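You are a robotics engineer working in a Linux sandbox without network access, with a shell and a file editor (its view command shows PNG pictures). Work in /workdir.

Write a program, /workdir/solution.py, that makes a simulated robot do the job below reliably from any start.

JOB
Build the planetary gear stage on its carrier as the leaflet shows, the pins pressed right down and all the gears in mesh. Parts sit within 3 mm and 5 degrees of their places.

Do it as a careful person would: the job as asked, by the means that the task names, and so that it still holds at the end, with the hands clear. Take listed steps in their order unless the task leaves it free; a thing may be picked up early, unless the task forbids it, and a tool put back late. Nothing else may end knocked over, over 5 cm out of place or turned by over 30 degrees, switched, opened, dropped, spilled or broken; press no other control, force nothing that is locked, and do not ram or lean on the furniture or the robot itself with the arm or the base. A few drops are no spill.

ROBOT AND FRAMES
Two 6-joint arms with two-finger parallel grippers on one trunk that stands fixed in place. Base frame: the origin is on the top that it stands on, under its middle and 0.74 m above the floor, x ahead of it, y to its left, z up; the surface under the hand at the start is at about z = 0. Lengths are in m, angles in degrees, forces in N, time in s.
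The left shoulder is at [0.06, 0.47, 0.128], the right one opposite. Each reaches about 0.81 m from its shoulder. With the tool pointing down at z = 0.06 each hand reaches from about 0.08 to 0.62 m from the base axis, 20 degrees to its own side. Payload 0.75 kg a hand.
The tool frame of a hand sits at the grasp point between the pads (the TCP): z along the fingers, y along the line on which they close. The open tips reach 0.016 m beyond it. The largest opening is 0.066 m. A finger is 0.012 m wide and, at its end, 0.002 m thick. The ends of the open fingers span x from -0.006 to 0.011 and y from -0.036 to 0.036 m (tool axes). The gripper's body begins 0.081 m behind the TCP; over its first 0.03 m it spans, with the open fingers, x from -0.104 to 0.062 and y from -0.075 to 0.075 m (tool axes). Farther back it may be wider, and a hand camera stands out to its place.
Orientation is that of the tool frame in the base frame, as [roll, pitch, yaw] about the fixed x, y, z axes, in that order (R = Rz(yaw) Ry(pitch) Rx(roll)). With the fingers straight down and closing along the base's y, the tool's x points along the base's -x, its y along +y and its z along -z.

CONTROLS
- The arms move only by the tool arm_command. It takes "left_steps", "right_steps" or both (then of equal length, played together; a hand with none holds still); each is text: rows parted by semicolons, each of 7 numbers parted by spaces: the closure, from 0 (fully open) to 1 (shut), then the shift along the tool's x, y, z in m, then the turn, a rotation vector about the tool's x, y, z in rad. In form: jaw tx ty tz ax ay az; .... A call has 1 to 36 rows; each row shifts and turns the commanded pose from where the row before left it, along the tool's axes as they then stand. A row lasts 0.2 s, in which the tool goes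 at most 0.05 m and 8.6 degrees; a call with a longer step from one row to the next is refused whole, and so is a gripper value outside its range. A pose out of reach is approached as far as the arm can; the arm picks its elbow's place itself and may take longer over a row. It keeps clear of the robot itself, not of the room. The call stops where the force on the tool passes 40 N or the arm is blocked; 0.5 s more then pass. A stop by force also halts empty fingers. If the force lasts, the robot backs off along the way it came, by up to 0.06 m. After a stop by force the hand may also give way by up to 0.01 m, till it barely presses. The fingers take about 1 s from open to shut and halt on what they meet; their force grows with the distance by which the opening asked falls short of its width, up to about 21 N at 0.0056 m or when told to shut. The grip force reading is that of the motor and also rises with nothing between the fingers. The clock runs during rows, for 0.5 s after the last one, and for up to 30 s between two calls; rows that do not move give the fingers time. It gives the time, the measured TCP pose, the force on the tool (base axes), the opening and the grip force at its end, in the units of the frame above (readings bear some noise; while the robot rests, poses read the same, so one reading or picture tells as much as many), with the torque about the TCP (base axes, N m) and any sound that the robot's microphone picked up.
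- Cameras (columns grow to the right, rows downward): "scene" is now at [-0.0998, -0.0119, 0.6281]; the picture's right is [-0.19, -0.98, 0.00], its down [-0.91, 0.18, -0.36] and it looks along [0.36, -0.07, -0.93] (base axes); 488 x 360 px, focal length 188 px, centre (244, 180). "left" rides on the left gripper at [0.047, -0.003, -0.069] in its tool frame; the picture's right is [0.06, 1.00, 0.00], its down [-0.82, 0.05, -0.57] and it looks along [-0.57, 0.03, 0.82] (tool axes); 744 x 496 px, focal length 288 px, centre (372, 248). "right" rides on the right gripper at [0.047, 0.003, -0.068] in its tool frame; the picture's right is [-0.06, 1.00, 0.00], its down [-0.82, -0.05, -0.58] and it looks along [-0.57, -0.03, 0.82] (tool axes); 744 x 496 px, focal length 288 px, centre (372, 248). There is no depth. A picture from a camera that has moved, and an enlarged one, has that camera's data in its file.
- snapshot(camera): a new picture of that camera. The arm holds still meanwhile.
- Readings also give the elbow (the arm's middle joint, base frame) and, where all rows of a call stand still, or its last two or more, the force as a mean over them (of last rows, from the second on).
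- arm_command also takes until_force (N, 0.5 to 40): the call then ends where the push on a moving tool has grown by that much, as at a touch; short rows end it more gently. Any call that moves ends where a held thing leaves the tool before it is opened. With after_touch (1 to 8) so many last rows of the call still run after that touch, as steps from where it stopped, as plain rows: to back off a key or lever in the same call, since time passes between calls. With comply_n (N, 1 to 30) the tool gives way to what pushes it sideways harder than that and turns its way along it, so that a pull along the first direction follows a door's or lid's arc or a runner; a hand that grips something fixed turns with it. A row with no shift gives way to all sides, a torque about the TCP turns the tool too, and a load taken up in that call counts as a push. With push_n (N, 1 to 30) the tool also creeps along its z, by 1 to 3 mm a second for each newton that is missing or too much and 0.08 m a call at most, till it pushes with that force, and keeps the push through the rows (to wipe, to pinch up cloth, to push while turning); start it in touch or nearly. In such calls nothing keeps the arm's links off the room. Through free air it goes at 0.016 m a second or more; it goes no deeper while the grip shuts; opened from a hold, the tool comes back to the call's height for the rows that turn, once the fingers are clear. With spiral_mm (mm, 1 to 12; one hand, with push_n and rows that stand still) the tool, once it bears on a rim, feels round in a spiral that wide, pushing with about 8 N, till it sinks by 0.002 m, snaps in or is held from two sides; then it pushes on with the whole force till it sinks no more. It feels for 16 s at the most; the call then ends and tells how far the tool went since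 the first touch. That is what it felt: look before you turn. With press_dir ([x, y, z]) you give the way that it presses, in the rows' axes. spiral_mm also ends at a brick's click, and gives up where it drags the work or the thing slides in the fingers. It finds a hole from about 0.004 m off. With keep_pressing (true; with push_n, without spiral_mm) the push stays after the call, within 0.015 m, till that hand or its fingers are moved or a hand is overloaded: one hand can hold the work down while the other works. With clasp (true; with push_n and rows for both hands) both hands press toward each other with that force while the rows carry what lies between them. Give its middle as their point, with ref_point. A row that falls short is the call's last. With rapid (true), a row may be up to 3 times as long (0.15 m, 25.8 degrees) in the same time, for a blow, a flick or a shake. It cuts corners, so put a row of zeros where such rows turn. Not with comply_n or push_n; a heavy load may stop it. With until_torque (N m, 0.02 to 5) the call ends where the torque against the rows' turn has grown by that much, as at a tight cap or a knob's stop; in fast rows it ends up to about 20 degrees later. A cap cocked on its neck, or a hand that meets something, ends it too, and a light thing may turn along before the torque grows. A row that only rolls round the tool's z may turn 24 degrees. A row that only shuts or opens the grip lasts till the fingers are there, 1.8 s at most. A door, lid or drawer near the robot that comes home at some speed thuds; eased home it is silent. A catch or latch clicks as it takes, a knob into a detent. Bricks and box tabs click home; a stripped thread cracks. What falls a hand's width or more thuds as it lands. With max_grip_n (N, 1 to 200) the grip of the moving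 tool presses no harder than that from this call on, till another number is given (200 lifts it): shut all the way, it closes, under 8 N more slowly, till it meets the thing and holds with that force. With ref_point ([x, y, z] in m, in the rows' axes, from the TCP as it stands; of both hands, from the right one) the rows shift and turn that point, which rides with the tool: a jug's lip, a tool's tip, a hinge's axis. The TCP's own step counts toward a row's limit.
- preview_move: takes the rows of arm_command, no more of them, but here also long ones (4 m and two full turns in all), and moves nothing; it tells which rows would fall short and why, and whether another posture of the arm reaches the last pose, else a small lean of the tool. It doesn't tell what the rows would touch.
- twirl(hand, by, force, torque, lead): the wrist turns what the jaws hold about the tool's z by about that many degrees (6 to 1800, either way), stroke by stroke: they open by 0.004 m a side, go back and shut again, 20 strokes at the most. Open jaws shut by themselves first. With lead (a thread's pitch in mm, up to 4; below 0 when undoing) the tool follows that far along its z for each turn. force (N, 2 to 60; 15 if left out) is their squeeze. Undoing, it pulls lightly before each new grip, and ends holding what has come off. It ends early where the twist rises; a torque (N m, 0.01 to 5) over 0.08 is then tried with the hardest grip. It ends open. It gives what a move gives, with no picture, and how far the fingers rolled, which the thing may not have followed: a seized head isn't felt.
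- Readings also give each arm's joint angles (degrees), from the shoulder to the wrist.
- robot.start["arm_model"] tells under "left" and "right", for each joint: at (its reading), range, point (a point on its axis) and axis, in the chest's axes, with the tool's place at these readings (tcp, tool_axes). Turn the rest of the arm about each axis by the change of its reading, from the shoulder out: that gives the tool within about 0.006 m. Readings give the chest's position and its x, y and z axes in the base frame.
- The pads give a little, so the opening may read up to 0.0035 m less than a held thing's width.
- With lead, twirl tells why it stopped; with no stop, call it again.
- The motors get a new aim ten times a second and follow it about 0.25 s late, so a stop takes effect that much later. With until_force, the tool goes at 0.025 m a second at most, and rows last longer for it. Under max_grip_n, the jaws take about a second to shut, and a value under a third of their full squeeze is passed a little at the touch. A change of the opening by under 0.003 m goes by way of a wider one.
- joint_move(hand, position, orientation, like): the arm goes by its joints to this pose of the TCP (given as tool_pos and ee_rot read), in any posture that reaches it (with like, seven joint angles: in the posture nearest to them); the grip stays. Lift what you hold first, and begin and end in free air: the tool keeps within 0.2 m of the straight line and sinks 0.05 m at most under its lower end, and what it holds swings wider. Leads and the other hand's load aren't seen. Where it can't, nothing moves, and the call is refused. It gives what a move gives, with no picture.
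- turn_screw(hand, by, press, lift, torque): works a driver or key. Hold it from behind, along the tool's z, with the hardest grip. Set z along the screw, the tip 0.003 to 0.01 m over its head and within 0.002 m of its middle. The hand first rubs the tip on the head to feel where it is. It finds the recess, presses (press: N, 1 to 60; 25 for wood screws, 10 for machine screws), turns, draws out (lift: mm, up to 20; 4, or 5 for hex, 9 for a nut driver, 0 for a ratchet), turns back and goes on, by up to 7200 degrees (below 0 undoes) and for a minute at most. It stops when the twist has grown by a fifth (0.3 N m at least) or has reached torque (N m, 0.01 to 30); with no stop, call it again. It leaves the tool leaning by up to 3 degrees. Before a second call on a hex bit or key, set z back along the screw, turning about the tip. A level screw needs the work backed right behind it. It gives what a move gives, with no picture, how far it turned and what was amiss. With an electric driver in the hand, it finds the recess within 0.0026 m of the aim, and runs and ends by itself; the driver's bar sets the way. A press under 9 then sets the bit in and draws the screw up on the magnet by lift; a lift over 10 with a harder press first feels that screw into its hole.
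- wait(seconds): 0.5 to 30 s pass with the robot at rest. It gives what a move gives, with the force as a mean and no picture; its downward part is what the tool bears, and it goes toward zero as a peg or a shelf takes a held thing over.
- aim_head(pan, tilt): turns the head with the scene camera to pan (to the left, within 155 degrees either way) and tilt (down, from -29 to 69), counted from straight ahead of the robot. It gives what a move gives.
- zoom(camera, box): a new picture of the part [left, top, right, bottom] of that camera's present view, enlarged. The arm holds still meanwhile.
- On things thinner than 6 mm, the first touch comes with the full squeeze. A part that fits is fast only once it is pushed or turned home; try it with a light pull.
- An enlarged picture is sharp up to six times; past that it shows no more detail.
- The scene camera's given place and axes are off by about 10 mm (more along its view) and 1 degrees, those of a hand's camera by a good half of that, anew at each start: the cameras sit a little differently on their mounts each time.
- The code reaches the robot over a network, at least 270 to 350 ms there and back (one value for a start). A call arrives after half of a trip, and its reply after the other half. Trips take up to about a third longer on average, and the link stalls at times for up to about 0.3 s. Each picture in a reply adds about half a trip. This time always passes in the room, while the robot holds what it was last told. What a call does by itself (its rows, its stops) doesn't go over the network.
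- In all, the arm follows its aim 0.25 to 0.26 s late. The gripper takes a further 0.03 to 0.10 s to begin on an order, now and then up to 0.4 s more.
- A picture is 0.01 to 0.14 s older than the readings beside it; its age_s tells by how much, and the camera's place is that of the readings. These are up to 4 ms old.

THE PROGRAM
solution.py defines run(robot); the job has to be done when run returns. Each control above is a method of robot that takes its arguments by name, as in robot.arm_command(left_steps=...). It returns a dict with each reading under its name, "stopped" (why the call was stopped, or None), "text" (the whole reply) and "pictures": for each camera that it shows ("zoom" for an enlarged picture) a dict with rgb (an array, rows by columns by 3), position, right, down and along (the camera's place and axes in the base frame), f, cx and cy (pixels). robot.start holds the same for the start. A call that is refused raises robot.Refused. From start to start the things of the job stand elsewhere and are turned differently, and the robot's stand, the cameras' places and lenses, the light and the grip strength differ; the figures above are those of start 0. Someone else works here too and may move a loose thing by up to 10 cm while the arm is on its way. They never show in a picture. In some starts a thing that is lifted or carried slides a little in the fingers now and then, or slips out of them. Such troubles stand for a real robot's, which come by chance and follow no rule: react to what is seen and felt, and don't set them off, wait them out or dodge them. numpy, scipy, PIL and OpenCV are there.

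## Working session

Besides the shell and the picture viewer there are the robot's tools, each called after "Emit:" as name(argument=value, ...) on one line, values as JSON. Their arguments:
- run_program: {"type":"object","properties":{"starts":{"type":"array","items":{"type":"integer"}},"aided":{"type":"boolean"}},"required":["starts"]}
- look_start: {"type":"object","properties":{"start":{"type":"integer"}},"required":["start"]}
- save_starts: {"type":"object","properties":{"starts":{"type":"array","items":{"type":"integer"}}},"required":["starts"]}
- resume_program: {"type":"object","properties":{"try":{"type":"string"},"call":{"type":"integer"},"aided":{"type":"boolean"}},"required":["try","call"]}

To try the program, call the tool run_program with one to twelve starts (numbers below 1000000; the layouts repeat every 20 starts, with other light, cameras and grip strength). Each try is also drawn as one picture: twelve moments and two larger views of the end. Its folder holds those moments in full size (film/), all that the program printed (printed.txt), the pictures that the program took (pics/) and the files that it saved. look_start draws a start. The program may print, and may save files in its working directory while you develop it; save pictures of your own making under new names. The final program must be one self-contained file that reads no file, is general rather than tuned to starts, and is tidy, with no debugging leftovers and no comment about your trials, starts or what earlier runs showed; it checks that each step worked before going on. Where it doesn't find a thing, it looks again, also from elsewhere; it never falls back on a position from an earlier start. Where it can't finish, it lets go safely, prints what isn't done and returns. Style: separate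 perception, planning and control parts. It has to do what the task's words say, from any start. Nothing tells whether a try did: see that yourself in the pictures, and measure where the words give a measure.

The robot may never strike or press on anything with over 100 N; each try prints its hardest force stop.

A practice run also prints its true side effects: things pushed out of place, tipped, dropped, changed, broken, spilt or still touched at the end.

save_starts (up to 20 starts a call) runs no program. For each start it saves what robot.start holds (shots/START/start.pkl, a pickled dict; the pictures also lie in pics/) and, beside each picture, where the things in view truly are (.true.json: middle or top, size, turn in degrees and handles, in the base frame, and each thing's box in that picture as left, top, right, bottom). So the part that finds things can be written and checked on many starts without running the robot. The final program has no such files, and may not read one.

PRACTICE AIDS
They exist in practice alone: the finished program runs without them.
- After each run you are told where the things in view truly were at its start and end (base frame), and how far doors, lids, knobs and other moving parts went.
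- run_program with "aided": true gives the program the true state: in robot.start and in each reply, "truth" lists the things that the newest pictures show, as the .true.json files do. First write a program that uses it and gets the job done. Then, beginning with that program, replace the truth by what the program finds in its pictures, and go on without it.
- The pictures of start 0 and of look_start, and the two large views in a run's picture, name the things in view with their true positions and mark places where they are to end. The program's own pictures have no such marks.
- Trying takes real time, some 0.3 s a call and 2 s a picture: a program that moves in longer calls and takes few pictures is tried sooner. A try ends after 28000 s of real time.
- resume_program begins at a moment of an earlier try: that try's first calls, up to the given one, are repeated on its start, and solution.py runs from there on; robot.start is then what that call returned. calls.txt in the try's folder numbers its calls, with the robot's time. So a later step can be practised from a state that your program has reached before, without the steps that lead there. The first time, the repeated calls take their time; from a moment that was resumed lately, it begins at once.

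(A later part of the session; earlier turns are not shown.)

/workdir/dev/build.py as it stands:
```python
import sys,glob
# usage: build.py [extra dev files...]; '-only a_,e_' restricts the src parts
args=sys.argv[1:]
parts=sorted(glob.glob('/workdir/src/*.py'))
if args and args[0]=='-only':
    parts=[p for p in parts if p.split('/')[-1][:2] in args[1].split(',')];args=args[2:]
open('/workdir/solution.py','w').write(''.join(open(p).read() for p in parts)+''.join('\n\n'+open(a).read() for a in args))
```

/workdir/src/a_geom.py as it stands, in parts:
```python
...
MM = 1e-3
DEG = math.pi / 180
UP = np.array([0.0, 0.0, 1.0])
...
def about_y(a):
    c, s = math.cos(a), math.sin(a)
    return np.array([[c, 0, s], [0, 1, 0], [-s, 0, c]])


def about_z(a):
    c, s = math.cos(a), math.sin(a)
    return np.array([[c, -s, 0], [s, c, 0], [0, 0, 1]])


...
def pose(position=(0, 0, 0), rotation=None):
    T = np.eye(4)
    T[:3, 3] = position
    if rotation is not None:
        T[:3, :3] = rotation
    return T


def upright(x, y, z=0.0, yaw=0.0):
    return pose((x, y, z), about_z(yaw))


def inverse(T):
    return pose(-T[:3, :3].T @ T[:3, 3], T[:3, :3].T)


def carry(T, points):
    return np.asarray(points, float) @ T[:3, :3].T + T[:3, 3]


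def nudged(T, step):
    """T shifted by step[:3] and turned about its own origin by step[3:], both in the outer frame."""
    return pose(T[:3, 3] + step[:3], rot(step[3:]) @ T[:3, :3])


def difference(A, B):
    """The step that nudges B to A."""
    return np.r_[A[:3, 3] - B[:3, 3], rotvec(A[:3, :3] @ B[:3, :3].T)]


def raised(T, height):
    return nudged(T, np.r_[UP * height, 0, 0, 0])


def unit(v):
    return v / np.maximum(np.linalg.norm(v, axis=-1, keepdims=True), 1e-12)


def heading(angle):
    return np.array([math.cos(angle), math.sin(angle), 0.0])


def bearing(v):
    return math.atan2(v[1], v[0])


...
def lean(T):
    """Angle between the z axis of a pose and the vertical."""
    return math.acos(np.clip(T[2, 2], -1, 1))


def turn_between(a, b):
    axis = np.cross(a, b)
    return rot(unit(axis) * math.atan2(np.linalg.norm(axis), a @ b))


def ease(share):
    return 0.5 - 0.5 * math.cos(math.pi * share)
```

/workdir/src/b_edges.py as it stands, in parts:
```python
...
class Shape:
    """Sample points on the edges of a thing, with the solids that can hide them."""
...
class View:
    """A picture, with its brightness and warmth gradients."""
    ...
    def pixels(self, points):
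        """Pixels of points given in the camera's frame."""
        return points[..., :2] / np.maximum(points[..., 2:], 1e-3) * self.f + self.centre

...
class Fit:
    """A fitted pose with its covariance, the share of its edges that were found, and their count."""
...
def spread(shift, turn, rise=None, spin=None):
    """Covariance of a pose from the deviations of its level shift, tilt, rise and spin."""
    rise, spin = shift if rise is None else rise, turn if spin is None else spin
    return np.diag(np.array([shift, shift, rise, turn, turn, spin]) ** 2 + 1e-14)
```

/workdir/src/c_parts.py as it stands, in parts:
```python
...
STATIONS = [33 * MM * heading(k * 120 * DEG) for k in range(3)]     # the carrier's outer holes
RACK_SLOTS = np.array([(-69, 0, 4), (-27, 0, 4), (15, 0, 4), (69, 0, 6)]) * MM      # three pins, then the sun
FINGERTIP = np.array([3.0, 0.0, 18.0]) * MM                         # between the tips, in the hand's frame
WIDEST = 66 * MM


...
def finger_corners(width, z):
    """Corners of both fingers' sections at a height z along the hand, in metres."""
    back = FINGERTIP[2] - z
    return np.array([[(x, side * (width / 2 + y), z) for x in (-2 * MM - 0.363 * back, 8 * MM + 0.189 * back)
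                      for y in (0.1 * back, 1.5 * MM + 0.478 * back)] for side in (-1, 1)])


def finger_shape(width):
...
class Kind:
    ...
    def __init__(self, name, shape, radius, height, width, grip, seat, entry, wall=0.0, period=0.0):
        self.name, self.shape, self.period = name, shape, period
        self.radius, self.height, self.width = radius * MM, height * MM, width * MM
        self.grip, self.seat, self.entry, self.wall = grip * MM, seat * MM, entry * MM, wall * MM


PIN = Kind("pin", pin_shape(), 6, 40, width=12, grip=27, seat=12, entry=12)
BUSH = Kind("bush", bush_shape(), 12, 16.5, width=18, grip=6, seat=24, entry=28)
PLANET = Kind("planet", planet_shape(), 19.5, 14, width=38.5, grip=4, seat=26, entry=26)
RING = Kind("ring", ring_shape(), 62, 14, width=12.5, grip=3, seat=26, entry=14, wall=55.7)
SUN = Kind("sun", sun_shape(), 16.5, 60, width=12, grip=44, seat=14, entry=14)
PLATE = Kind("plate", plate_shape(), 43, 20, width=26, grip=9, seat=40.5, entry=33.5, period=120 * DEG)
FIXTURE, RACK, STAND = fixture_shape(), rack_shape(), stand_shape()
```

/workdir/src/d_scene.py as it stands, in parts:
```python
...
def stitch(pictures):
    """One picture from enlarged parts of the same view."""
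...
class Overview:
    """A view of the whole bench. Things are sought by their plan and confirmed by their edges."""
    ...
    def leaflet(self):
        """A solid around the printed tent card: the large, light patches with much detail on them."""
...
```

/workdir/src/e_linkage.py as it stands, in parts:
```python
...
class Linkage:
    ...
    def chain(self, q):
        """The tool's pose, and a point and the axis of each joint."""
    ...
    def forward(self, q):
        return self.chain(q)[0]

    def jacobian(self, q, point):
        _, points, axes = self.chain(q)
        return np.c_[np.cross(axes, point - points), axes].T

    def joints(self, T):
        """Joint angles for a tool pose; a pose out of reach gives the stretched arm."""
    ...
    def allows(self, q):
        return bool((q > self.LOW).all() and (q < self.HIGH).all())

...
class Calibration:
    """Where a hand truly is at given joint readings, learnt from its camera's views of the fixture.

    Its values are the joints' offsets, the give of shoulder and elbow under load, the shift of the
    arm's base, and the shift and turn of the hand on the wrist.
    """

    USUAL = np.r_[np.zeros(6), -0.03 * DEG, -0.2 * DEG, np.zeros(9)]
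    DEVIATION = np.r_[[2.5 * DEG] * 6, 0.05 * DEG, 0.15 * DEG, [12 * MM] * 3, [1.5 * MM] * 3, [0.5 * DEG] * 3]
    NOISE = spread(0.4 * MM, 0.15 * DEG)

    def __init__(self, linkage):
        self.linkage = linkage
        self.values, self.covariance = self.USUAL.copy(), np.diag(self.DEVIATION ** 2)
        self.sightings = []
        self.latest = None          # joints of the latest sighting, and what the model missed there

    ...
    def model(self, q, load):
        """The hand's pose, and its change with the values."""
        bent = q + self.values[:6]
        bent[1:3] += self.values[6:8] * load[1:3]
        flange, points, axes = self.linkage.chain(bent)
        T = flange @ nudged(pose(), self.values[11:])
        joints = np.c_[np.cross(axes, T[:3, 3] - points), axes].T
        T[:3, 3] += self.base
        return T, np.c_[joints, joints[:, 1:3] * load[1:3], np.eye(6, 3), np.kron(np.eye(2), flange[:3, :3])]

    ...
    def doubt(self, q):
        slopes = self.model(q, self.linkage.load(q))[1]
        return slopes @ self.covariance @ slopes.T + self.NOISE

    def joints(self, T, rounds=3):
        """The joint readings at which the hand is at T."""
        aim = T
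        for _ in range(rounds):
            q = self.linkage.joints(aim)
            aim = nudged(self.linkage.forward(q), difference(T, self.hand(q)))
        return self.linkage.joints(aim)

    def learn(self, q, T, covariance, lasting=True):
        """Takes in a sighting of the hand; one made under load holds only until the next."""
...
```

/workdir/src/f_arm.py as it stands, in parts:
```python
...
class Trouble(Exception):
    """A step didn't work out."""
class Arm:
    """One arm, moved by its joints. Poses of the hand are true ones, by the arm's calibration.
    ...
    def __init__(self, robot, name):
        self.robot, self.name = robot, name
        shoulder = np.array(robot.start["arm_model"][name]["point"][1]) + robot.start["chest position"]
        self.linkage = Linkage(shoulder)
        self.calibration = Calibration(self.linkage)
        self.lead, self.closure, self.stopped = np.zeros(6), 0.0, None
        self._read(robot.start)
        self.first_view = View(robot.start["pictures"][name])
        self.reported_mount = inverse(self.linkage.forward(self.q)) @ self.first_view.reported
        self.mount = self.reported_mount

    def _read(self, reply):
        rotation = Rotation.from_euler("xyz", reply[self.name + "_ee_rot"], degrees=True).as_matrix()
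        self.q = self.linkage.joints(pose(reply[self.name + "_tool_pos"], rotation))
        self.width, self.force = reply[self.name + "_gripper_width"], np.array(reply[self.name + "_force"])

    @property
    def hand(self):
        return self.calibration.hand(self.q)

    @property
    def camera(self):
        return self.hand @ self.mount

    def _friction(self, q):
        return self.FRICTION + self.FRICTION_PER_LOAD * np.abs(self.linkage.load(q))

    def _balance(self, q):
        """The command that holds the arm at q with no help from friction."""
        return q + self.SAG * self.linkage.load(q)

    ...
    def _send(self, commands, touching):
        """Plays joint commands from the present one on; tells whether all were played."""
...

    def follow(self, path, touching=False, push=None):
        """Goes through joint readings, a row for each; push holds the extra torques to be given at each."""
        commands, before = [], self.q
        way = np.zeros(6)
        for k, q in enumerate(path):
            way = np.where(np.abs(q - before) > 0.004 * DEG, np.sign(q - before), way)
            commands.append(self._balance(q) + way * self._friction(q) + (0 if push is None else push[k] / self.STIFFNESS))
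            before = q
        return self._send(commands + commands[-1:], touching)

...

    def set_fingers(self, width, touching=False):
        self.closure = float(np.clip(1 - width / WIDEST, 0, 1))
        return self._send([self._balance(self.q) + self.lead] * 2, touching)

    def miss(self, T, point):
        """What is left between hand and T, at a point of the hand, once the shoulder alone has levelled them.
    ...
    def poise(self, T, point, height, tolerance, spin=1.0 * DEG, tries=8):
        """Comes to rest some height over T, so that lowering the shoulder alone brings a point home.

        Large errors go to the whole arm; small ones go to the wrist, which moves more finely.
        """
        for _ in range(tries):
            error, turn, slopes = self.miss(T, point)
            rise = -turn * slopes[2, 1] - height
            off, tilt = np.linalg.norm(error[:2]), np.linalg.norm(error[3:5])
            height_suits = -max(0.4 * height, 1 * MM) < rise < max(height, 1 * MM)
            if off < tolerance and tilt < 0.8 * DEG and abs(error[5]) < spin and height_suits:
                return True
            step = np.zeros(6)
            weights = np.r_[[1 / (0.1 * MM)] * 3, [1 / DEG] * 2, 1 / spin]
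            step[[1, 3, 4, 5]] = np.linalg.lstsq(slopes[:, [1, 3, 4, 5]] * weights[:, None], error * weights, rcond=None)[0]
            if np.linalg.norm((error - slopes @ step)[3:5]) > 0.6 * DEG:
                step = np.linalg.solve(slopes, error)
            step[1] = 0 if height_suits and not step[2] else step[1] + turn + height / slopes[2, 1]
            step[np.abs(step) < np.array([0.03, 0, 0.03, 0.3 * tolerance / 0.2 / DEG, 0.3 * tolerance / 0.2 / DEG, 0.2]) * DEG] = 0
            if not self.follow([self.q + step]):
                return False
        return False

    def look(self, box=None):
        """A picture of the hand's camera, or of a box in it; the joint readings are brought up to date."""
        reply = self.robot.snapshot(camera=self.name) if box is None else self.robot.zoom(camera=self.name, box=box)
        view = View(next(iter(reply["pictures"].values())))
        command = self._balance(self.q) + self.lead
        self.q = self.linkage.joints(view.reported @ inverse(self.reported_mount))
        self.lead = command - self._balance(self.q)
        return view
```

```bash
cd /workdir && git init -q 2>/dev/null; mv src/f_arm.py src/h_arm.py; mv src/e_linkage.py src/g_linkage.py
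python3 - <<'E'
s=open('/workdir/src/c_parts.py').read()
s=s.replace("WIDEST = 66 * MM\n","PAD = FINGERTIP - 4 * MM * UP                                       # where the fingers hold things\nWIDEST = 66 * MM\n")
s=s.replace("""        self.grip, self.seat, self.entry, self.wall = grip * MM, seat * MM, entry * MM, wall * MM
""","""        self.grip, self.seat, self.entry, self.wall = grip * MM, seat * MM, entry * MM, wall * MM
        self.opening = self.width + 20 * MM
""")
open('/workdir/src/c_parts.py','w').write(s)
s=open('/workdir/src/g_linkage.py').read()
s=s.replace("[12 * MM] * 3","[2 * MM] * 3")
s=s.replace('''    @property
    def base(self):
        return self.values[8:11]

''','').replace("T[:3, 3] += self.base","T[:3, 3] += self.values[8:11]")
open('/workdir/src/g_linkage.py','w').write(s)
s=open('/workdir/src/a_geom.py').read()
s=s.replace('''def ease(share):''','''def levelled(T, height=0.0):
    """The upright pose that shares with T the point at this height on its axis."""
    R = turn_between(T[:3, 2], UP) @ T[:3, :3]
    return pose(carry(T, UP * height) - UP * height, R)


def ease(share):''')
open('/workdir/src/a_geom.py','w').write(s)
E
cat > src/e_sight.py <<'E'


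# ======================================================================================
# Perception: what is known of the bench, and what the cameras add to it
# ======================================================================================

class Part:
    def __init__(self, kind, T, racked=False):
        self.kind, self.T, self.racked = kind, T, racked


class Bench:
    """Where things are. A part is either loose, built into the stage or in a hand."""

    def __init__(self):
        self.fixture = self.rack = None
        self.card = Shape()
        self.loose, self.built = [], []

    def stage(self):
        return [(FIXTURE, self.fixture)] + [(part.kind.shape, part.T) for part in self.built]

    def store(self):
        return [(RACK, self.rack)] + [(part.kind.shape, part.T) for part in self.loose if part.racked]

    def things(self, without=None):
        parts = [(part.kind.shape, part.T) for part in self.loose + self.built if part is not without]
        return [(FIXTURE, self.fixture), (RACK, self.rack), (self.card, pose())] + parts

    def survey(self, overview):
        """Takes in an overview; tells whether fixture and rack are known."""
        if self.fixture is None:
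            self.fixture = next((fit.T for fit in overview.find([(FIXTURE, pose())], 20 * MM, 120 * DEG, 2)
                                 if fit.score > 0.55), None)
        if self.rack is None:
            stored = [(kind, pose(slot)) for kind, slot in zip((PIN, PIN, PIN, SUN), RACK_SLOTS)]
            members = [(RACK, pose())] + [(kind.shape, T) for kind, T in stored]
            self.rack = next((fit.T for fit in overview.find(members, 15 * MM, 180 * DEG, 3) if fit.score > 0.5), None)
            if self.rack is not None:
                self.loose = [Part(kind, self.rack @ T, racked=True) for kind, T in stored]
        if self.fixture is None or self.rack is None:
            return False
        self.card = overview.leaflet()
        self.loose = [part for part in self.loose if part.racked]
        for kind, z, count, least in ((RING, 13, 3, 0.5), (PLATE, 5, 5, 0.5), (PLANET, 13, 9, 0.6), (BUSH, 8, 10, 0.62)):
            for fit in overview.find([(kind.shape, pose())], z * MM, kind.period, count):
                taken = any(np.linalg.norm((part.T - fit.T)[:2, 3]) < 15 * MM for part in self.loose + self.built)
                if fit.score > least and not taken:
                    self.loose.append(Part(kind, fit.T))
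        return True


class Eye:
    """The camera of one hand."""

    def __init__(self, arm, bench):
        self.arm, self.bench = arm, bench
        self.view = None

    def find_mount(self, view):
        """Finds how the camera sits on the hand from the fingers that it shows."""
        fit = fit_shapes([view], self.arm.reported_mount, [(finger_shape(self.arm.width), pose())], pose(),
                         spread(6 * MM, 0.5 * DEG), search=0.15, draws=6)
        self.arm.mount = inverse(fit.T) @ self.arm.reported_mount
        return fit.score

    def look(self, at=None, zoom=2.0):
        """Takes a picture, enlarged round a point if one is given."""
        box = None
        if at is not None:
            whole = self.arm.first_view
            half = whole.size / zoom / 2
            middle = np.clip(whole.pixels(carry(inverse(self.arm.camera), at)), half, whole.size - half)
            box = [int(round(value)) for value in (*(middle - half), *(middle + half))]
        self.view = self.arm.look(box)

    def _in_hand(self):
        """What rides with the hand and can hide other things."""
        arm = self.arm
        if arm.part is None:
            return [(finger_shape(arm.width), arm.hand, 1 * MM)]
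        return [(finger_shape(arm.part.kind.width), arm.hand, 1 * MM), (arm.part.kind.shape, arm.hand @ arm.grip, 1 * MM)]

    def locate_hand(self, landmarks, lasting=True, doubt=None):
        """Corrects the hand's pose by the landmarks in the picture; tells whether they were found."""
        arm, hand = self.arm, self.arm.hand
        members = [(shape, inverse(hand) @ T) for shape, T in landmarks]
        prior = 2 * arm.calibration.doubt(arm.q) + spread(1.5 * MM, 0.6 * DEG)
        if len(arm.calibration.sightings) < 1:
            fit = fit_shapes([self.view], arm.camera, members, hand, spread(12 * MM, 2 * DEG), self._in_hand(),
                             search=0.16, reach=0.04, draws=10)
        else:
            fit = fit_shapes([self.view], arm.camera, members, hand, prior, self._in_hand(), search=0.05, reach=0.02)
        if fit.score < 0.45 or fit.count < 40:
            return False
        covariance = fit.covariance if doubt is None else fit.covariance + doubt
        arm.calibration.learn(arm.q, hand @ inverse(fit.T) @ hand, covariance, lasting)
        return True

    def find(self, part, shift, rise, tilt=0.7 * DEG):
        """Fits a part that is off its known place by about so much."""
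        kind = part.kind
        hiding = self._in_hand() + [(shape, T, 0.5 * MM) for shape, T in self.bench.things(without=part)
                                    if shape is not RACK] + [(RACK, self.bench.rack, -1 * MM)]
        distance = np.linalg.norm((self.arm.camera - part.T)[:3, 3])
        prior = spread(shift, tilt, rise, 5 * DEG if kind.period else 0)
        return fit_shapes([self.view], self.arm.camera, [(kind.shape, pose())], part.T, prior, hiding,
                          search=2.5 * shift / distance, draws=2)

    def find_held(self, slid=1.0):
        """Fits the pose of the held part in the hand."""
        arm, kind = self.arm, self.arm.part.kind
        deviation = np.r_[np.array([2, 0.7, 2]) * MM, np.array([4 if kind.wall else 1.5, 3, 3 if kind.period or kind.wall else 0.01]) * DEG]
        held = inverse(pose(PAD)) @ arm.grip
        fit = fit_shapes([self.view], arm.mount, [(kind.shape, held)], pose(PAD), np.diag((slid * deviation) ** 2),
                         [(finger_shape(kind.width), pose(), 0.3 * MM)], search=0.04 * slid, draws=4)
        return Fit(fit.T @ held, fit.covariance, fit.score, fit.count)
E
cat > src/f_plan.py <<'E'


# ======================================================================================
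# Planning: the order of the job, grasps, viewpoints and routes
# ======================================================================================

# Balls round the gripper's rail, its cameras, its body and the wrist: centre and radius in the hand's frame.
GRIPPER = np.array([(0, y, -92, 16) for y in (-60, -30, 0, 30, 60)] + [(32, y, -90, 16) for y in (-32, 32)]
                   + [(47, 0, -80, 16), (-80, 0, -125, 28), (-45, 0, -125, 28), (0, 0, -130, 36), (0, 0, -200, 40)]) * MM
YAWS = np.arange(0, 360, 7.5) * DEG
TILTS = np.array([0, 10, -10, 20, -20, 30, -30]) * DEG


def stage_plan(fixture):
    """The kinds of parts in the leaflet's order, each with its place."""
    plan = [(kind, station) for kind in (PIN, BUSH, PLANET) for station in STATIONS]
    plan += [(kind, np.zeros(3)) for kind in (RING, SUN, PLATE)]
    return [(kind, fixture @ pose(spot + UP * kind.seat)) for kind, spot in plan]


def grasp(kind, yaw, tilt):
    """The hand's pose in the frame of a part that it holds."""
    pad = pose((0, kind.wall, kind.grip + FINGERTIP[2] - PAD[2]), about_y(math.pi + tilt))
    return upright(0, 0, 0, yaw) @ pad @ pose(-PAD)


def hand_balls(width, kind=None, grip=None):
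    """Balls that stand for the hand with its fingers this far apart, and for a part that it holds."""
    balls = [GRIPPER]
    for z in (18, 12, 5, -5, -17, -35, -60):
        corners = finger_corners(width, z * MM).reshape(-1, 3)
        points = np.r_[corners, (corners[[0, 1, 4, 5]] + corners[[2, 3, 6, 7]]) / 2]
        balls.append(np.c_[points, np.full(len(points), (0.5 + 0.05 * (18 - z)) * MM)])
    if kind is not None:
        rim = [kind.radius * heading(a) + UP * z for a in np.arange(0, 360, 15) * DEG for z in (0, kind.height)]
        balls.append(np.c_[carry(grip, rim), np.zeros(len(rim))])
    return np.vstack(balls)


def clearance(balls, solids):
    """The least gap between each set of balls (sets x balls x 4) and the placed solids."""
    flat = balls.reshape(-1, 4)
    gaps = np.min([shape.distance(carry(inverse(T), flat[:, :3])) for shape, T in solids], 0) - flat[:, 3]
    return gaps.reshape(balls.shape[:2]).min(1)


def placed(balls, poses):
    return np.array([np.c_[carry(T, balls[:, :3]), balls[:, 3]] for T in poses])


class Planner:
    def __init__(self, bench):
        self.bench = bench

    def room(self, arm, joints, poses, balls, without=None):
        """Gaps to the things and the bench top, and to the robot itself, at each of the hand's poses."""
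        hand = placed(balls, poses)
        things = np.minimum(clearance(hand, self.bench.things(without)), (hand[..., 2] - hand[..., 3]).min(1))
        chains = [arm.linkage.chain(q) for q in joints]
        forearm = np.array([np.c_[np.linspace(points[2], points[3], 6), [35 * MM] * 6] for _, points, _ in chains])
        as_read = placed(GRIPPER, [T for T, _, _ in chains])
        return things, clearance(np.concatenate([hand, forearm, as_read], 1), [(STAND, pose())])

    def costs(self, arm, poses, width, lift, without=None):
        """How ill each pose of the hand suits, when it has to be reached from lift above."""
        costs = np.full(len(poses), np.inf)
        low = np.array([arm.calibration.joints(T, 1) for T in poses])
        high = np.array([arm.calibration.joints(raised(T, lift), 1) for T in poses])
        good = [k for k in range(len(poses)) if arm.linkage.allows(low[k]) and arm.linkage.allows(high[k])]
        if good:
            q, poses = low[good], [poses[k] for k in good]
            things, stand = self.room(arm, q, poses, hand_balls(width), without)
            stand = np.minimum(stand, self.room(arm, high[good], [raised(T, lift) for T in poses], GRIPPER)[1])
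            stretch = np.maximum(55 * DEG - np.minimum(q[:, 2], high[good, 2]), 0) / (12 * DEG)
            cost = (np.maximum(4 * MM - things, 0) / (1.5 * MM)) ** 2 + (np.maximum(20 * MM - stand, 0) / (8 * MM)) ** 2
            cost += stretch ** 2 + (q[:, 3] / (45 * DEG)) ** 2 + (q[:, 5] / (120 * DEG)) ** 2
            costs[good] = np.where((things > 0) & (stand > 0), cost, np.inf)
        return costs

    def place_costs(self, arm, kind, home, grip):
        """The poses of the hand that bring a part with this grip home, and their costs."""
        turns = np.arange(3) * kind.period if kind.period else YAWS
        poses = [home @ upright(0, 0, 0, turn) @ inverse(grip) for turn in turns]
        return poses, self.costs(arm, poses, kind.width + 6 * MM, kind.entry + 15 * MM)

    def choose_grasp(self, arms, part, home):
        """The arm and its grasp that suit both the pick and the place best."""
        kind, best = part.kind, (np.inf, None, None)
        for tilt in TILTS:
            leaning = (abs(tilt) / (10 * DEG)) ** 1.5
            for arm in arms if leaning < best[0] else ():
                grasps = [grasp(kind, yaw, tilt) for yaw in YAWS]
                costs = leaning + self.costs(arm, [part.T @ G for G in grasps], kind.opening, 0.06, part)
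                if costs.min() < best[0]:
                    homes = self.costs(arm, [home @ G for G in grasps], kind.width + 6 * MM, kind.entry + 15 * MM)
                    costs += np.tile(homes.reshape(3, -1).min(0), 3) if kind.period else homes.min()
                    costs += 4 * np.linalg.norm((part.T[:3, 3] - arm.linkage.shoulder)[:2])
                    if costs.min() < best[0]:
                        best = (costs.min(), arm, grasps[costs.argmin()])
        return best[1:]

    def choose_place(self, arm, home):
        poses, costs = self.place_costs(arm, arm.part.kind, home, arm.grip)
        return poses[costs.argmin()] if np.isfinite(costs.min()) else None

    def viewpoint(self, arm, target, height, turn=0.0):
        """A pose from which the hand's camera shows the target, turned about so much from the arm's line."""
        line = bearing(target - arm.linkage.shoulder)
        choices = [(yaw, tilt) for yaw in np.arange(-90, 91, 15) * DEG for tilt in TILTS[::2]]
        poses = [pose(target, about_z(line + yaw) @ about_y(math.pi + tilt)) @ pose((0.3 * height, 0, -height))
                 for yaw, tilt in choices]
        costs = self.costs(arm, poses, WIDEST, 0.0)
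        costs += [((yaw - turn) / (30 * DEG)) ** 2 + (tilt / (15 * DEG)) ** 2 for yaw, tilt in choices]
        return poses[costs.argmin()] if np.isfinite(costs.min()) else None

    def route(self, arm, goal, margin=15 * MM):
        """Joint readings that take the hand up, across at the lowest clear height, and down to the goal."""
        balls = hand_balls(arm.width) if arm.part is None else hand_balls(arm.width, arm.part.kind, arm.grip)
        ends = [arm.hand, goal]
        options = [(rise, tuck) for rise in np.arange(0, 0.3, 0.015) for tuck in (0, 0.05, 0.1, 0.16)]
        for rise, tuck in sorted(options, key=sum):
            height = min(T[2, 3] for T in ends) + rise
            tops = [raised(T, max(height - T[2, 3], 0)) for T in ends]
            outs = [(T[:3, 3] - arm.linkage.shoulder) * [1, 1, 0] for T in tops]
            tucked = [nudged(T, np.r_[-unit(out) * np.clip(np.linalg.norm(out) - 0.25, 0, tuck), 0, 0, 0])
                      for T, out in zip(tops, outs)]
            stops = [arm.calibration.joints(T, 2) for T in (tops[0], *tucked, tops[1])]
            if not all(map(arm.linkage.allows, stops)):
                continue
            across = [q for a, b in zip(stops, stops[1:]) for q in arm.swing(a, b)] or stops[-1:]
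            things, stand = self.room(arm, across, [arm.calibration.hand(q) for q in across], balls)
            if things.min() > margin and stand.min() > min(stand[0], stand[-1], 12 * MM) - 2 * MM:
                return arm.line(tops[0]) + across + arm.line(goal, start=tops[1])
        return None
E
python3 - <<'E'
s=open('/workdir/src/h_arm.py').read()
s=s.replace('''        self.lead, self.closure, self.stopped = np.zeros(6), 0.0, None
''','''        self.lead, self.closure, self.stopped = np.zeros(6), 0.0, None
        self.part = self.grip = None        # the held part, and its pose in the hand
''')
old=s[s.index("    def follow(self"):s.index("    def set_fingers")]
new='''    def follow(self, path, push=None):
        """Goes through joint readings, a row for each; push holds the force to bear down with at each."""
        commands, before = [], self.q
        way = np.zeros(6)
        for k, q in enumerate(path):
            way = np.where(np.abs(q - before) > 0.004 * DEG, np.sign(q - before), way)
            commands.append(self._balance(q) + way * self._friction(q))
            if push is not None:
                point = PAD if self.part is None else self.grip[:3, 3]
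                commands[-1] -= push[k] * self.linkage.jacobian(q, carry(self.linkage.forward(q), point))[2] / self.STIFFNESS
            before = q
        return not commands or self._send(commands + commands[-1:], push is not None)

    def line(self, T, pace=0.02, start=None):
        """Joint readings along the straight line to T, with a gentle start and end."""
        start = self.hand if start is None else start
        step = difference(T, start)
        length = max(np.linalg.norm(step[:3]), np.linalg.norm(step[3:]) / (250 * DEG))
        count = math.ceil(1.5 * length / pace - 1e-3)
        return [self.calibration.joints(nudged(start, step * ease((k + 1) / count))) for k in range(count)]

    def swing(self, a, b):
        """Joint readings on the even way from a to b."""
        count = math.ceil((np.abs(b - a) / (np.array([3, 3, 3, 4, 4, 5]) * DEG)).max() - 0.05)
        return [a + (b - a) * ease((k + 1) / count) for k in range(count)]

    def move(self, T, pace=0.02):
        return self.follow(self.line(T, pace))

'''
s=s.replace(old,new)
open('/workdir/src/h_arm.py','w').write(s)
E
cat > src/i_skills.py <<'E'


# ======================================================================================
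# Control: the steps of the job
# ======================================================================================

class Worker:
    """One arm with its camera, and what it can do."""

    def __init__(self, robot, name, bench, planner):
        self.arm = Arm(robot, name)
        self.eye = Eye(self.arm, bench)
        self.bench, self.planner = bench, planner
        self.parked = False

    def _rest_pose(self, turn):
        return pose(self.arm.linkage.shoulder * [1, 1, 0] + 0.3 * heading(turn) + 0.33 * UP,
                    about_z(turn) @ about_y(math.pi))

    def park(self):
        """Takes the arm up and out of the head camera's view."""
        arm = self.arm
        if not self.parked:
            if arm.hand[2, 3] < 0.2:
                self.travel(self._rest_pose(arm.q[0]))
            stops = [arm.q] + [arm.linkage.joints(self._rest_pose(turn)) for turn in (arm.q[0], 0)]
            arm.follow([q for a, b in zip(stops, stops[1:]) for q in arm.swing(a, b)])
            self.parked = True

    def travel(self, goal, margin=15 * MM):
        self.parked = False
        route = None if goal is None else self.planner.route(self.arm, goal, margin)
        if route is None:
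            raise Trouble(f"the {self.arm.name} arm finds no clear way")
        if not self.arm.follow(route):
            raise Trouble(f"the {self.arm.name} arm was stopped on its way")

    def calibrate(self):
        """Learns the camera's mount from the fingers, and the joints' errors from views of the fixture."""
        arm, eye = self.arm, self.eye
        eye.find_mount(arm.first_view)
        for height, turn in ((0.17, 0), (0.12, 40), (0.12, -40), (0.15, 20), (0.2, -20)):
            self.travel(self.planner.viewpoint(arm, carry(self.bench.fixture, UP * 24 * MM), height, turn * DEG), 40 * MM)
            eye.look()
            eye.locate_hand(self.bench.stage())
            if len(arm.calibration.sightings) >= 3:
                return
        raise Trouble(f"the {arm.name} hand's camera doesn't find the fixture")

    def _sight(self, part, shift):
        """Where a loose part is, as this arm has to reach for it."""
        self.eye.look()
        if part.racked:
            self.eye.locate_hand(self.bench.store(), doubt=spread(1 * MM, 0.3 * DEG))
        fit = self.eye.find(part, 1 * MM if part.racked else shift, 0.5 * MM if part.racked else 3 * MM)
        if fit.score < 0.4:
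            raise Trouble(f"the {part.kind.name} isn't where it was")
        part.T = levelled(fit.T, part.kind.height / 2)

    def pick(self, part, grasp):
        arm, kind = self.arm, part.kind
        arm.set_fingers(kind.opening)
        self.travel(raised(part.T @ grasp, 0.06))
        self._sight(part, 6 * MM)
        arm.move(raised(part.T @ grasp, 6 * MM))
        self._sight(part, 2 * MM)
        if not arm.poise(part.T @ grasp, PAD, 0, 0.7 * MM, 2 * DEG):
            pass
        grip = inverse(arm.hand) @ part.T
        arm.set_fingers(0, touching=True)
        if not kind.width - 5 * MM < arm.width < kind.width + 2 * MM:
            raise Trouble(f"the fingers didn't close on the {kind.name}")
        self.bench.loose.remove(part)
        arm.part, arm.grip = part, grip
        arm.grip[1, 3] = inverse(grasp)[1, 3]
        arm.move(raised(arm.hand, 25 * MM), 0.008)

    def _sight_work(self, home, lasting=True):
        """Brings the poses of hand and held part up to date from a close view."""
        arm, eye = self.arm, self.eye
        eye.look(carry(arm.hand @ arm.grip, np.zeros(3)), 1.0 if arm.part.kind.wall else 1.6)
        fit = eye.find_held()
        if fit.score < 0.4:
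            raise Trouble(f"the {arm.part.kind.name} isn't seen in the hand")
        arm.grip = fit.T
        if not eye.locate_hand(self.bench.stage(), lasting):
            raise Trouble("the stage isn't seen")

    def _seated(self, home):
        """The hand's pose that has the held part at home, turned as little as may be."""
        arm, period = self.arm, self.arm.part.kind.period
        turn = bearing((inverse(home) @ levelled(arm.hand @ arm.grip))[:3, 0])
        return home @ upright(0, 0, 0, round(turn / period) * period if period else turn) @ inverse(arm.grip)

    def place(self, home):
        arm, kind = self.arm, self.arm.part.kind
        goal = self.planner.choose_place(arm, home)
        self.travel(None if goal is None else raised(goal, kind.entry + 15 * MM))
        for k in range(6):
            self._sight_work(home, lasting=k < 2)
            seated, foot = self._seated(home), arm.grip[:3, 3]
            entry = raised(seated, kind.entry - 1 * MM)
            if arm.poise(entry, foot, 4 * MM, 0.5 * MM, tries=0) and k:
                break
            arm.poise(entry, foot, 4 * MM, 0.3 * MM, 1 * DEG if kind.period else 3 * DEG)
        arm.lower(entry, seated, foot, 4.0)
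        self._sight_work(home, lasting=False)
        return seated

    def release(self):
        arm, kind = self.arm, self.arm.part.kind
        arm.follow([arm.q])
        arm.set_fingers(kind.width + 6 * MM)
        part, arm.part = arm.part, None
        part.T = arm.hand @ arm.grip
        arm.move(raised(arm.hand, kind.height + kind.entry), 0.01)
        return part
E
python3 - <<'E'
s=open('/workdir/src/h_arm.py').read()
old=s[s.index("        for _ in range(tries):\n            error, turn"):s.index("            step = np.zeros(6)\n            weights")]
new='''        for left in range(tries, -1, -1):
            error, turn, slopes = self.miss(T, point)
            rise = -turn * slopes[2, 1] - height
            off, tilt = np.linalg.norm(error[:2]), np.linalg.norm(error[3:5])
            height_suits = -max(0.4 * height, 1 * MM) < rise < max(height, 1 * MM)
            if off < tolerance and tilt < 0.8 * DEG and abs(error[5]) < spin and height_suits:
                return True
            if not left:
                break
'''
s=s.replace(old,new)
s=s.replace('''    def look(self, box=None):''','''    def lower(self, entry, seated, point, force):
        """From a poise, lowers a point into its guide by the shoulder alone, then straight on to its seat."""
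        turn = self.miss(raised(entry, -1.5 * MM), point)[1]
        first = [self.q + np.eye(6)[1] * turn * share for share in (0.25, 0.5, 0.75, 1, 1)]
        rest = self.line(seated, 0.004, raised(entry, -1.5 * MM))
        return self.follow(first + rest, np.r_[np.zeros(5), np.linspace(1, force, len(rest))])

    def look(self, box=None):''')
open('/workdir/src/h_arm.py','w').write(s)
E
cat > src/j_main.py <<'E'


class Job:
    def __init__(self, robot):
        self.robot, self.bench = robot, Bench()
        self.planner = Planner(self.bench)
        self.workers = [Worker(robot, name, self.bench, self.planner) for name in ("left", "right")]

    def overview(self):
        """The bench in enlarged pictures of the head camera, with both arms out of the way."""
        for worker in self.workers:
            worker.park()
        self.robot.aim_head(pan=0, tilt=69)
        whole = View(self.robot.snapshot(camera="scene")["pictures"]["scene"])
        corners = whole.pixels(carry(inverse(whole.reported), [(x, y, 0) for x in BENCH_AREA[:, 0] for y in BENCH_AREA[:, 1]]))
        low, high = np.maximum(corners.min(0), 2), np.minimum(corners.max(0), whole.size - 2)
        xs, ys = np.linspace(low[0], high[0], 4).astype(int).tolist(), np.linspace(low[1], high[1], 3).astype(int).tolist()
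        boxes = [[left - 2, top - 2, right + 2, bottom + 2] for left, right in zip(xs, xs[1:]) for top, bottom in zip(ys, ys[1:])]
        return Overview(View(stitch([self.robot.zoom(camera="scene", box=box)["pictures"]["zoom"] for box in boxes])))

    def take_turn(self, worker):
        for other in self.workers:
            if other is not worker:
                other.park()
        if not worker.arm.calibration.sightings:
            worker.calibrate()

    def install(self, kind, home):
        part = min((p for p in self.bench.loose if p.kind is kind), key=lambda p: np.linalg.norm((p.T - home)[:3, 3]))
        arm, grasp = self.planner.choose_grasp([w.arm for w in self.workers], part, home)
        worker = next(w for w in self.workers if w.arm is arm)
        self.take_turn(worker)
        arm, grasp = self.planner.choose_grasp([arm], part, home)
        worker.pick(part, grasp)
        worker.place(home)
        part = worker.release()
        part.T, part.racked = home, False
        self.bench.built.append(part)
        return worker
E
cat > dev/trace.py <<'E'
import pickle,time,traceback,functools
LOG=[];FITS=[];CALLS=[];STATE={'clock':0,'pic':0,'truth':None}
np.set_printoptions(precision=2,suppress=True,linewidth=220)
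def log(*a):
    LOG.append('%6.1f c%d p%d '%(STATE['clock'],len(CALLS),STATE['pic'])+' '.join(str(x) for x in a))
def mmdeg(d): return np.r_[d[:3]*1e3,d[3:]/DEG]
SHAPES={id(k.shape):k.name for k in(PIN,BUSH,PLANET,RING,SUN,PLATE)};SHAPES.update({id(FIXTURE):'fixture',id(RACK):'rack',id(STAND):'stand'})
class Spy:
    def __init__(s,r): s.r=r;s.start=r.start;s.Refused=r.Refused
    def __getattr__(s,n):
        def f(**k):
            rep=getattr(s.r,n)(**k)
            STATE['clock']=rep.get('clock',STATE['clock'])
            if rep.get('pictures'): STATE['pic']+=1
            if rep.get('truth'): STATE['truth']=rep['truth']
            CALLS.append((n,k,{a:b for a,b in rep.items() if a!='pictures'}))
            if rep.get('stopped'): log('STOPPED',rep['stopped'])
            for w in('sound','thud','click','left the tool','short'):
                if w in rep.get('text',''): log('TEXT',[l[:160] for l in rep['text'].split('\n') if w in l][:2]);break
            return rep
        return f
_fit=fit_shapes
def _pack(s): return SHAPES.get(id(s)) or dict(s.__dict__)
_View=View.__init__
VIEWS=[]
def _vi(self,p):
    _View(self,p);self.n=len(VIEWS);VIEWS.append({k:(cv2.imencode('.png',np.ascontiguousarray(self.rgb))[1] if k=='rgb' else p[k]) for k in('rgb','position','right','down','along','f','cx','cy')})
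View.__init__=_vi
def fit_shapes(views,camera,members,guess,covariance,blockers=(),**k):
    f=_fit(views,camera,members,guess,covariance,blockers,**k)
    if views[0].size[0]<1100 or _pack(members[0][0])=='stand':
        FITS.append(dict(view=views[0].n,camera=camera,members=[(_pack(s),T) for s,T in members],guess=guess,cov=covariance,blockers=[(_pack(s),T,m) for s,T,m in blockers],k=k,T=f.T,score=f.score,count=f.count))
        n=_pack(members[0][0])
        log('  fit#%d v%d'%(len(FITS)-1,views[0].n),n if isinstance(n,str) else 'fingers','%.2f n%d'%(f.score,f.count),mmdeg(difference(f.T,guess)))
    return f
def traced(cls,name,after=None,before=None):
    old=getattr(cls,name)
    def f(self,*a,**k):
        if before: log(name,before(self,*a,**k))
        try: r=old(self,*a,**k)
        except Trouble as t: log(name,'TROUBLE',t);raise
        if after: log(name,'->',after(self,r,*a,**k))
        return r
    setattr(cls,name,f)
def _poise(s,r,T,point,height,*a,**k):
    e,turn,sl=s.miss(T,point);return r,mmdeg(e),'h %.1f'%(-turn*sl[2,1]*1e3),k
traced(Arm,'poise',_poise)
traced(Arm,'set_fingers',lambda s,r,w,**k:'%.1f -> %.1f'%(w*1e3,s.width*1e3))
traced(Arm,'lower',lambda s,r,entry,seated,*a:(r,mmdeg(difference(s.hand,seated)),s.force))
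traced(Worker,'travel',lambda s,r,g,*a:(s.arm.name,mmdeg(difference(s.arm.hand,g)),'q',(s.arm.q/DEG).round(0)))
traced(Worker,'calibrate',lambda s,r:(s.arm.calibration.values[:8]/DEG,s.arm.calibration.values[8:14]*1e3,s.arm.calibration.values[14:]/DEG))
traced(Worker,'pick',lambda s,r,*a:mmdeg(difference(s.arm.grip,inverse(a[1]))),lambda s,p,G:(s.arm.name,p.kind.name,p.T[:3,3]*1e3,'tilt %.0f'%(180-lean(G)/DEG)))
traced(Worker,'_sight_work',lambda s,r,home,**k:('part-home',carry(inverse(home)@s.arm.hand@s.arm.grip,np.zeros(3))*1e3,'lean %.1f'%(lean(s.arm.hand@s.arm.grip)/DEG)))
def truth_near(p,r=0.03):
    T=STATE['truth'] or []
    if isinstance(T,dict): T=T.get('things',[])
    return [(t['name'],t['centre'],t.get('tilt'),t.get('foot_top_z')) for t in T if np.linalg.norm(np.array(t['centre'][:2])-p[:2])<r]
def dump():
    open('log.txt','w').write('\n'.join(LOG)+'\n')
    pickle.dump(dict(fits=FITS,views=VIEWS,calls=CALLS),open('trace.pkl','wb'))
E
cat > dev/x1.py <<'E'
def run(robot):
    t0=time.time()
    try:
        job=Job(Spy(robot))
        log(job.bench.survey(job.overview()),[(p.kind.name,(p.T[:2,3]*1e3).round()) for p in job.bench.loose])
        for kind,home in stage_plan(job.bench.fixture)[:3]:
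            w=job.install(kind,home)
            w.eye.look();log('TRUTH',home[:3,3]*1e3,truth_near(home[:3,3],0.01))
    except Exception: log(traceback.format_exc());print(LOG[-1])
    dump();print('real',time.time()-t0)
E
python3 dev/build.py dev/trace.py dev/x1.py && python3 -c "import solution"
```

```text
(no output)
```

Emit:
run_program(starts=[1], aided=true)

```text
start 1: the program ran to its end; ended at 217 s after 139 calls; force stops 0; side effects: none; picture: runs/010_start1/film.png
truly, at the start (base frame, m): flanged bronze bush middle [0.014, 0.125, 0.008], turned -90.0 degrees; planet gear middle [0.013, -0.097, 0.007], turned -74.0 degrees; flanged bronze bush middle [-0.035, 0.134, 0.008], turned -53.0 degrees; planet gear middle [0.155, -0.215, 0.007], turned -91.0 degrees; flanged bronze bush middle [0.02, 0.169, 0.008], turned -110.0 degrees; planet gear middle [0.09, -0.25, 0.007], turned -43.0 degrees; sun gear shaft middle [0.215, -0.389, 0.036], turned -90.0 degrees; carrier plate middle [0.219, 0.238, 0.01], turned -95.0 degrees; ring gear middle [0.227, 0.1, 0.007], turned -101.0 degrees; planet pin middle [0.215, -0.251, 0.024], turned -90.0 degrees; planet pin middle [0.215, -0.293, 0.024], turned -90.0 degrees; planet pin middle [0.215, -0.335, 0.024], turned -90.0 degrees; steel parts dish middle [0.495, 0.43, 0.021], turned -90.0 degrees; paint brush middle [0.515, -0.51, 0.008], turned -76.0 degrees
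truly, at the end (base frame, m): flanged bronze bush middle [0.014, 0.125, 0.008], turned -90.0 degrees; planet gear middle [0.013, -0.097, 0.007], turned -74.0 degrees; flanged bronze bush middle [-0.035, 0.134, 0.008], turned -53.0 degrees; planet gear middle [0.155, -0.215, 0.007], turned -91.0 degrees; flanged bronze bush middle [0.02, 0.169, 0.008], turned -110.0 degrees; planet gear middle [0.09, -0.25, 0.007], turned -43.0 degrees; sun gear shaft middle [0.215, -0.389, 0.036], turned -90.0 degrees; carrier plate middle [0.219, 0.238, 0.01], turned -95.0 degrees; ring gear middle [0.227, 0.1, 0.007], turned -101.0 degrees; planet pin middle [0.133, -0.021, 0.034], turned -61.0 degrees; planet pin middle [0.133, -0.079, 0.034], turned -53.0 degrees; gear stage leaflet middle [0.455, 0.001, 0.133], turned -96.0 degrees; steel parts dish middle [0.495, 0.43, 0.021], turned -90.0 degrees
real 299.536954164505
```

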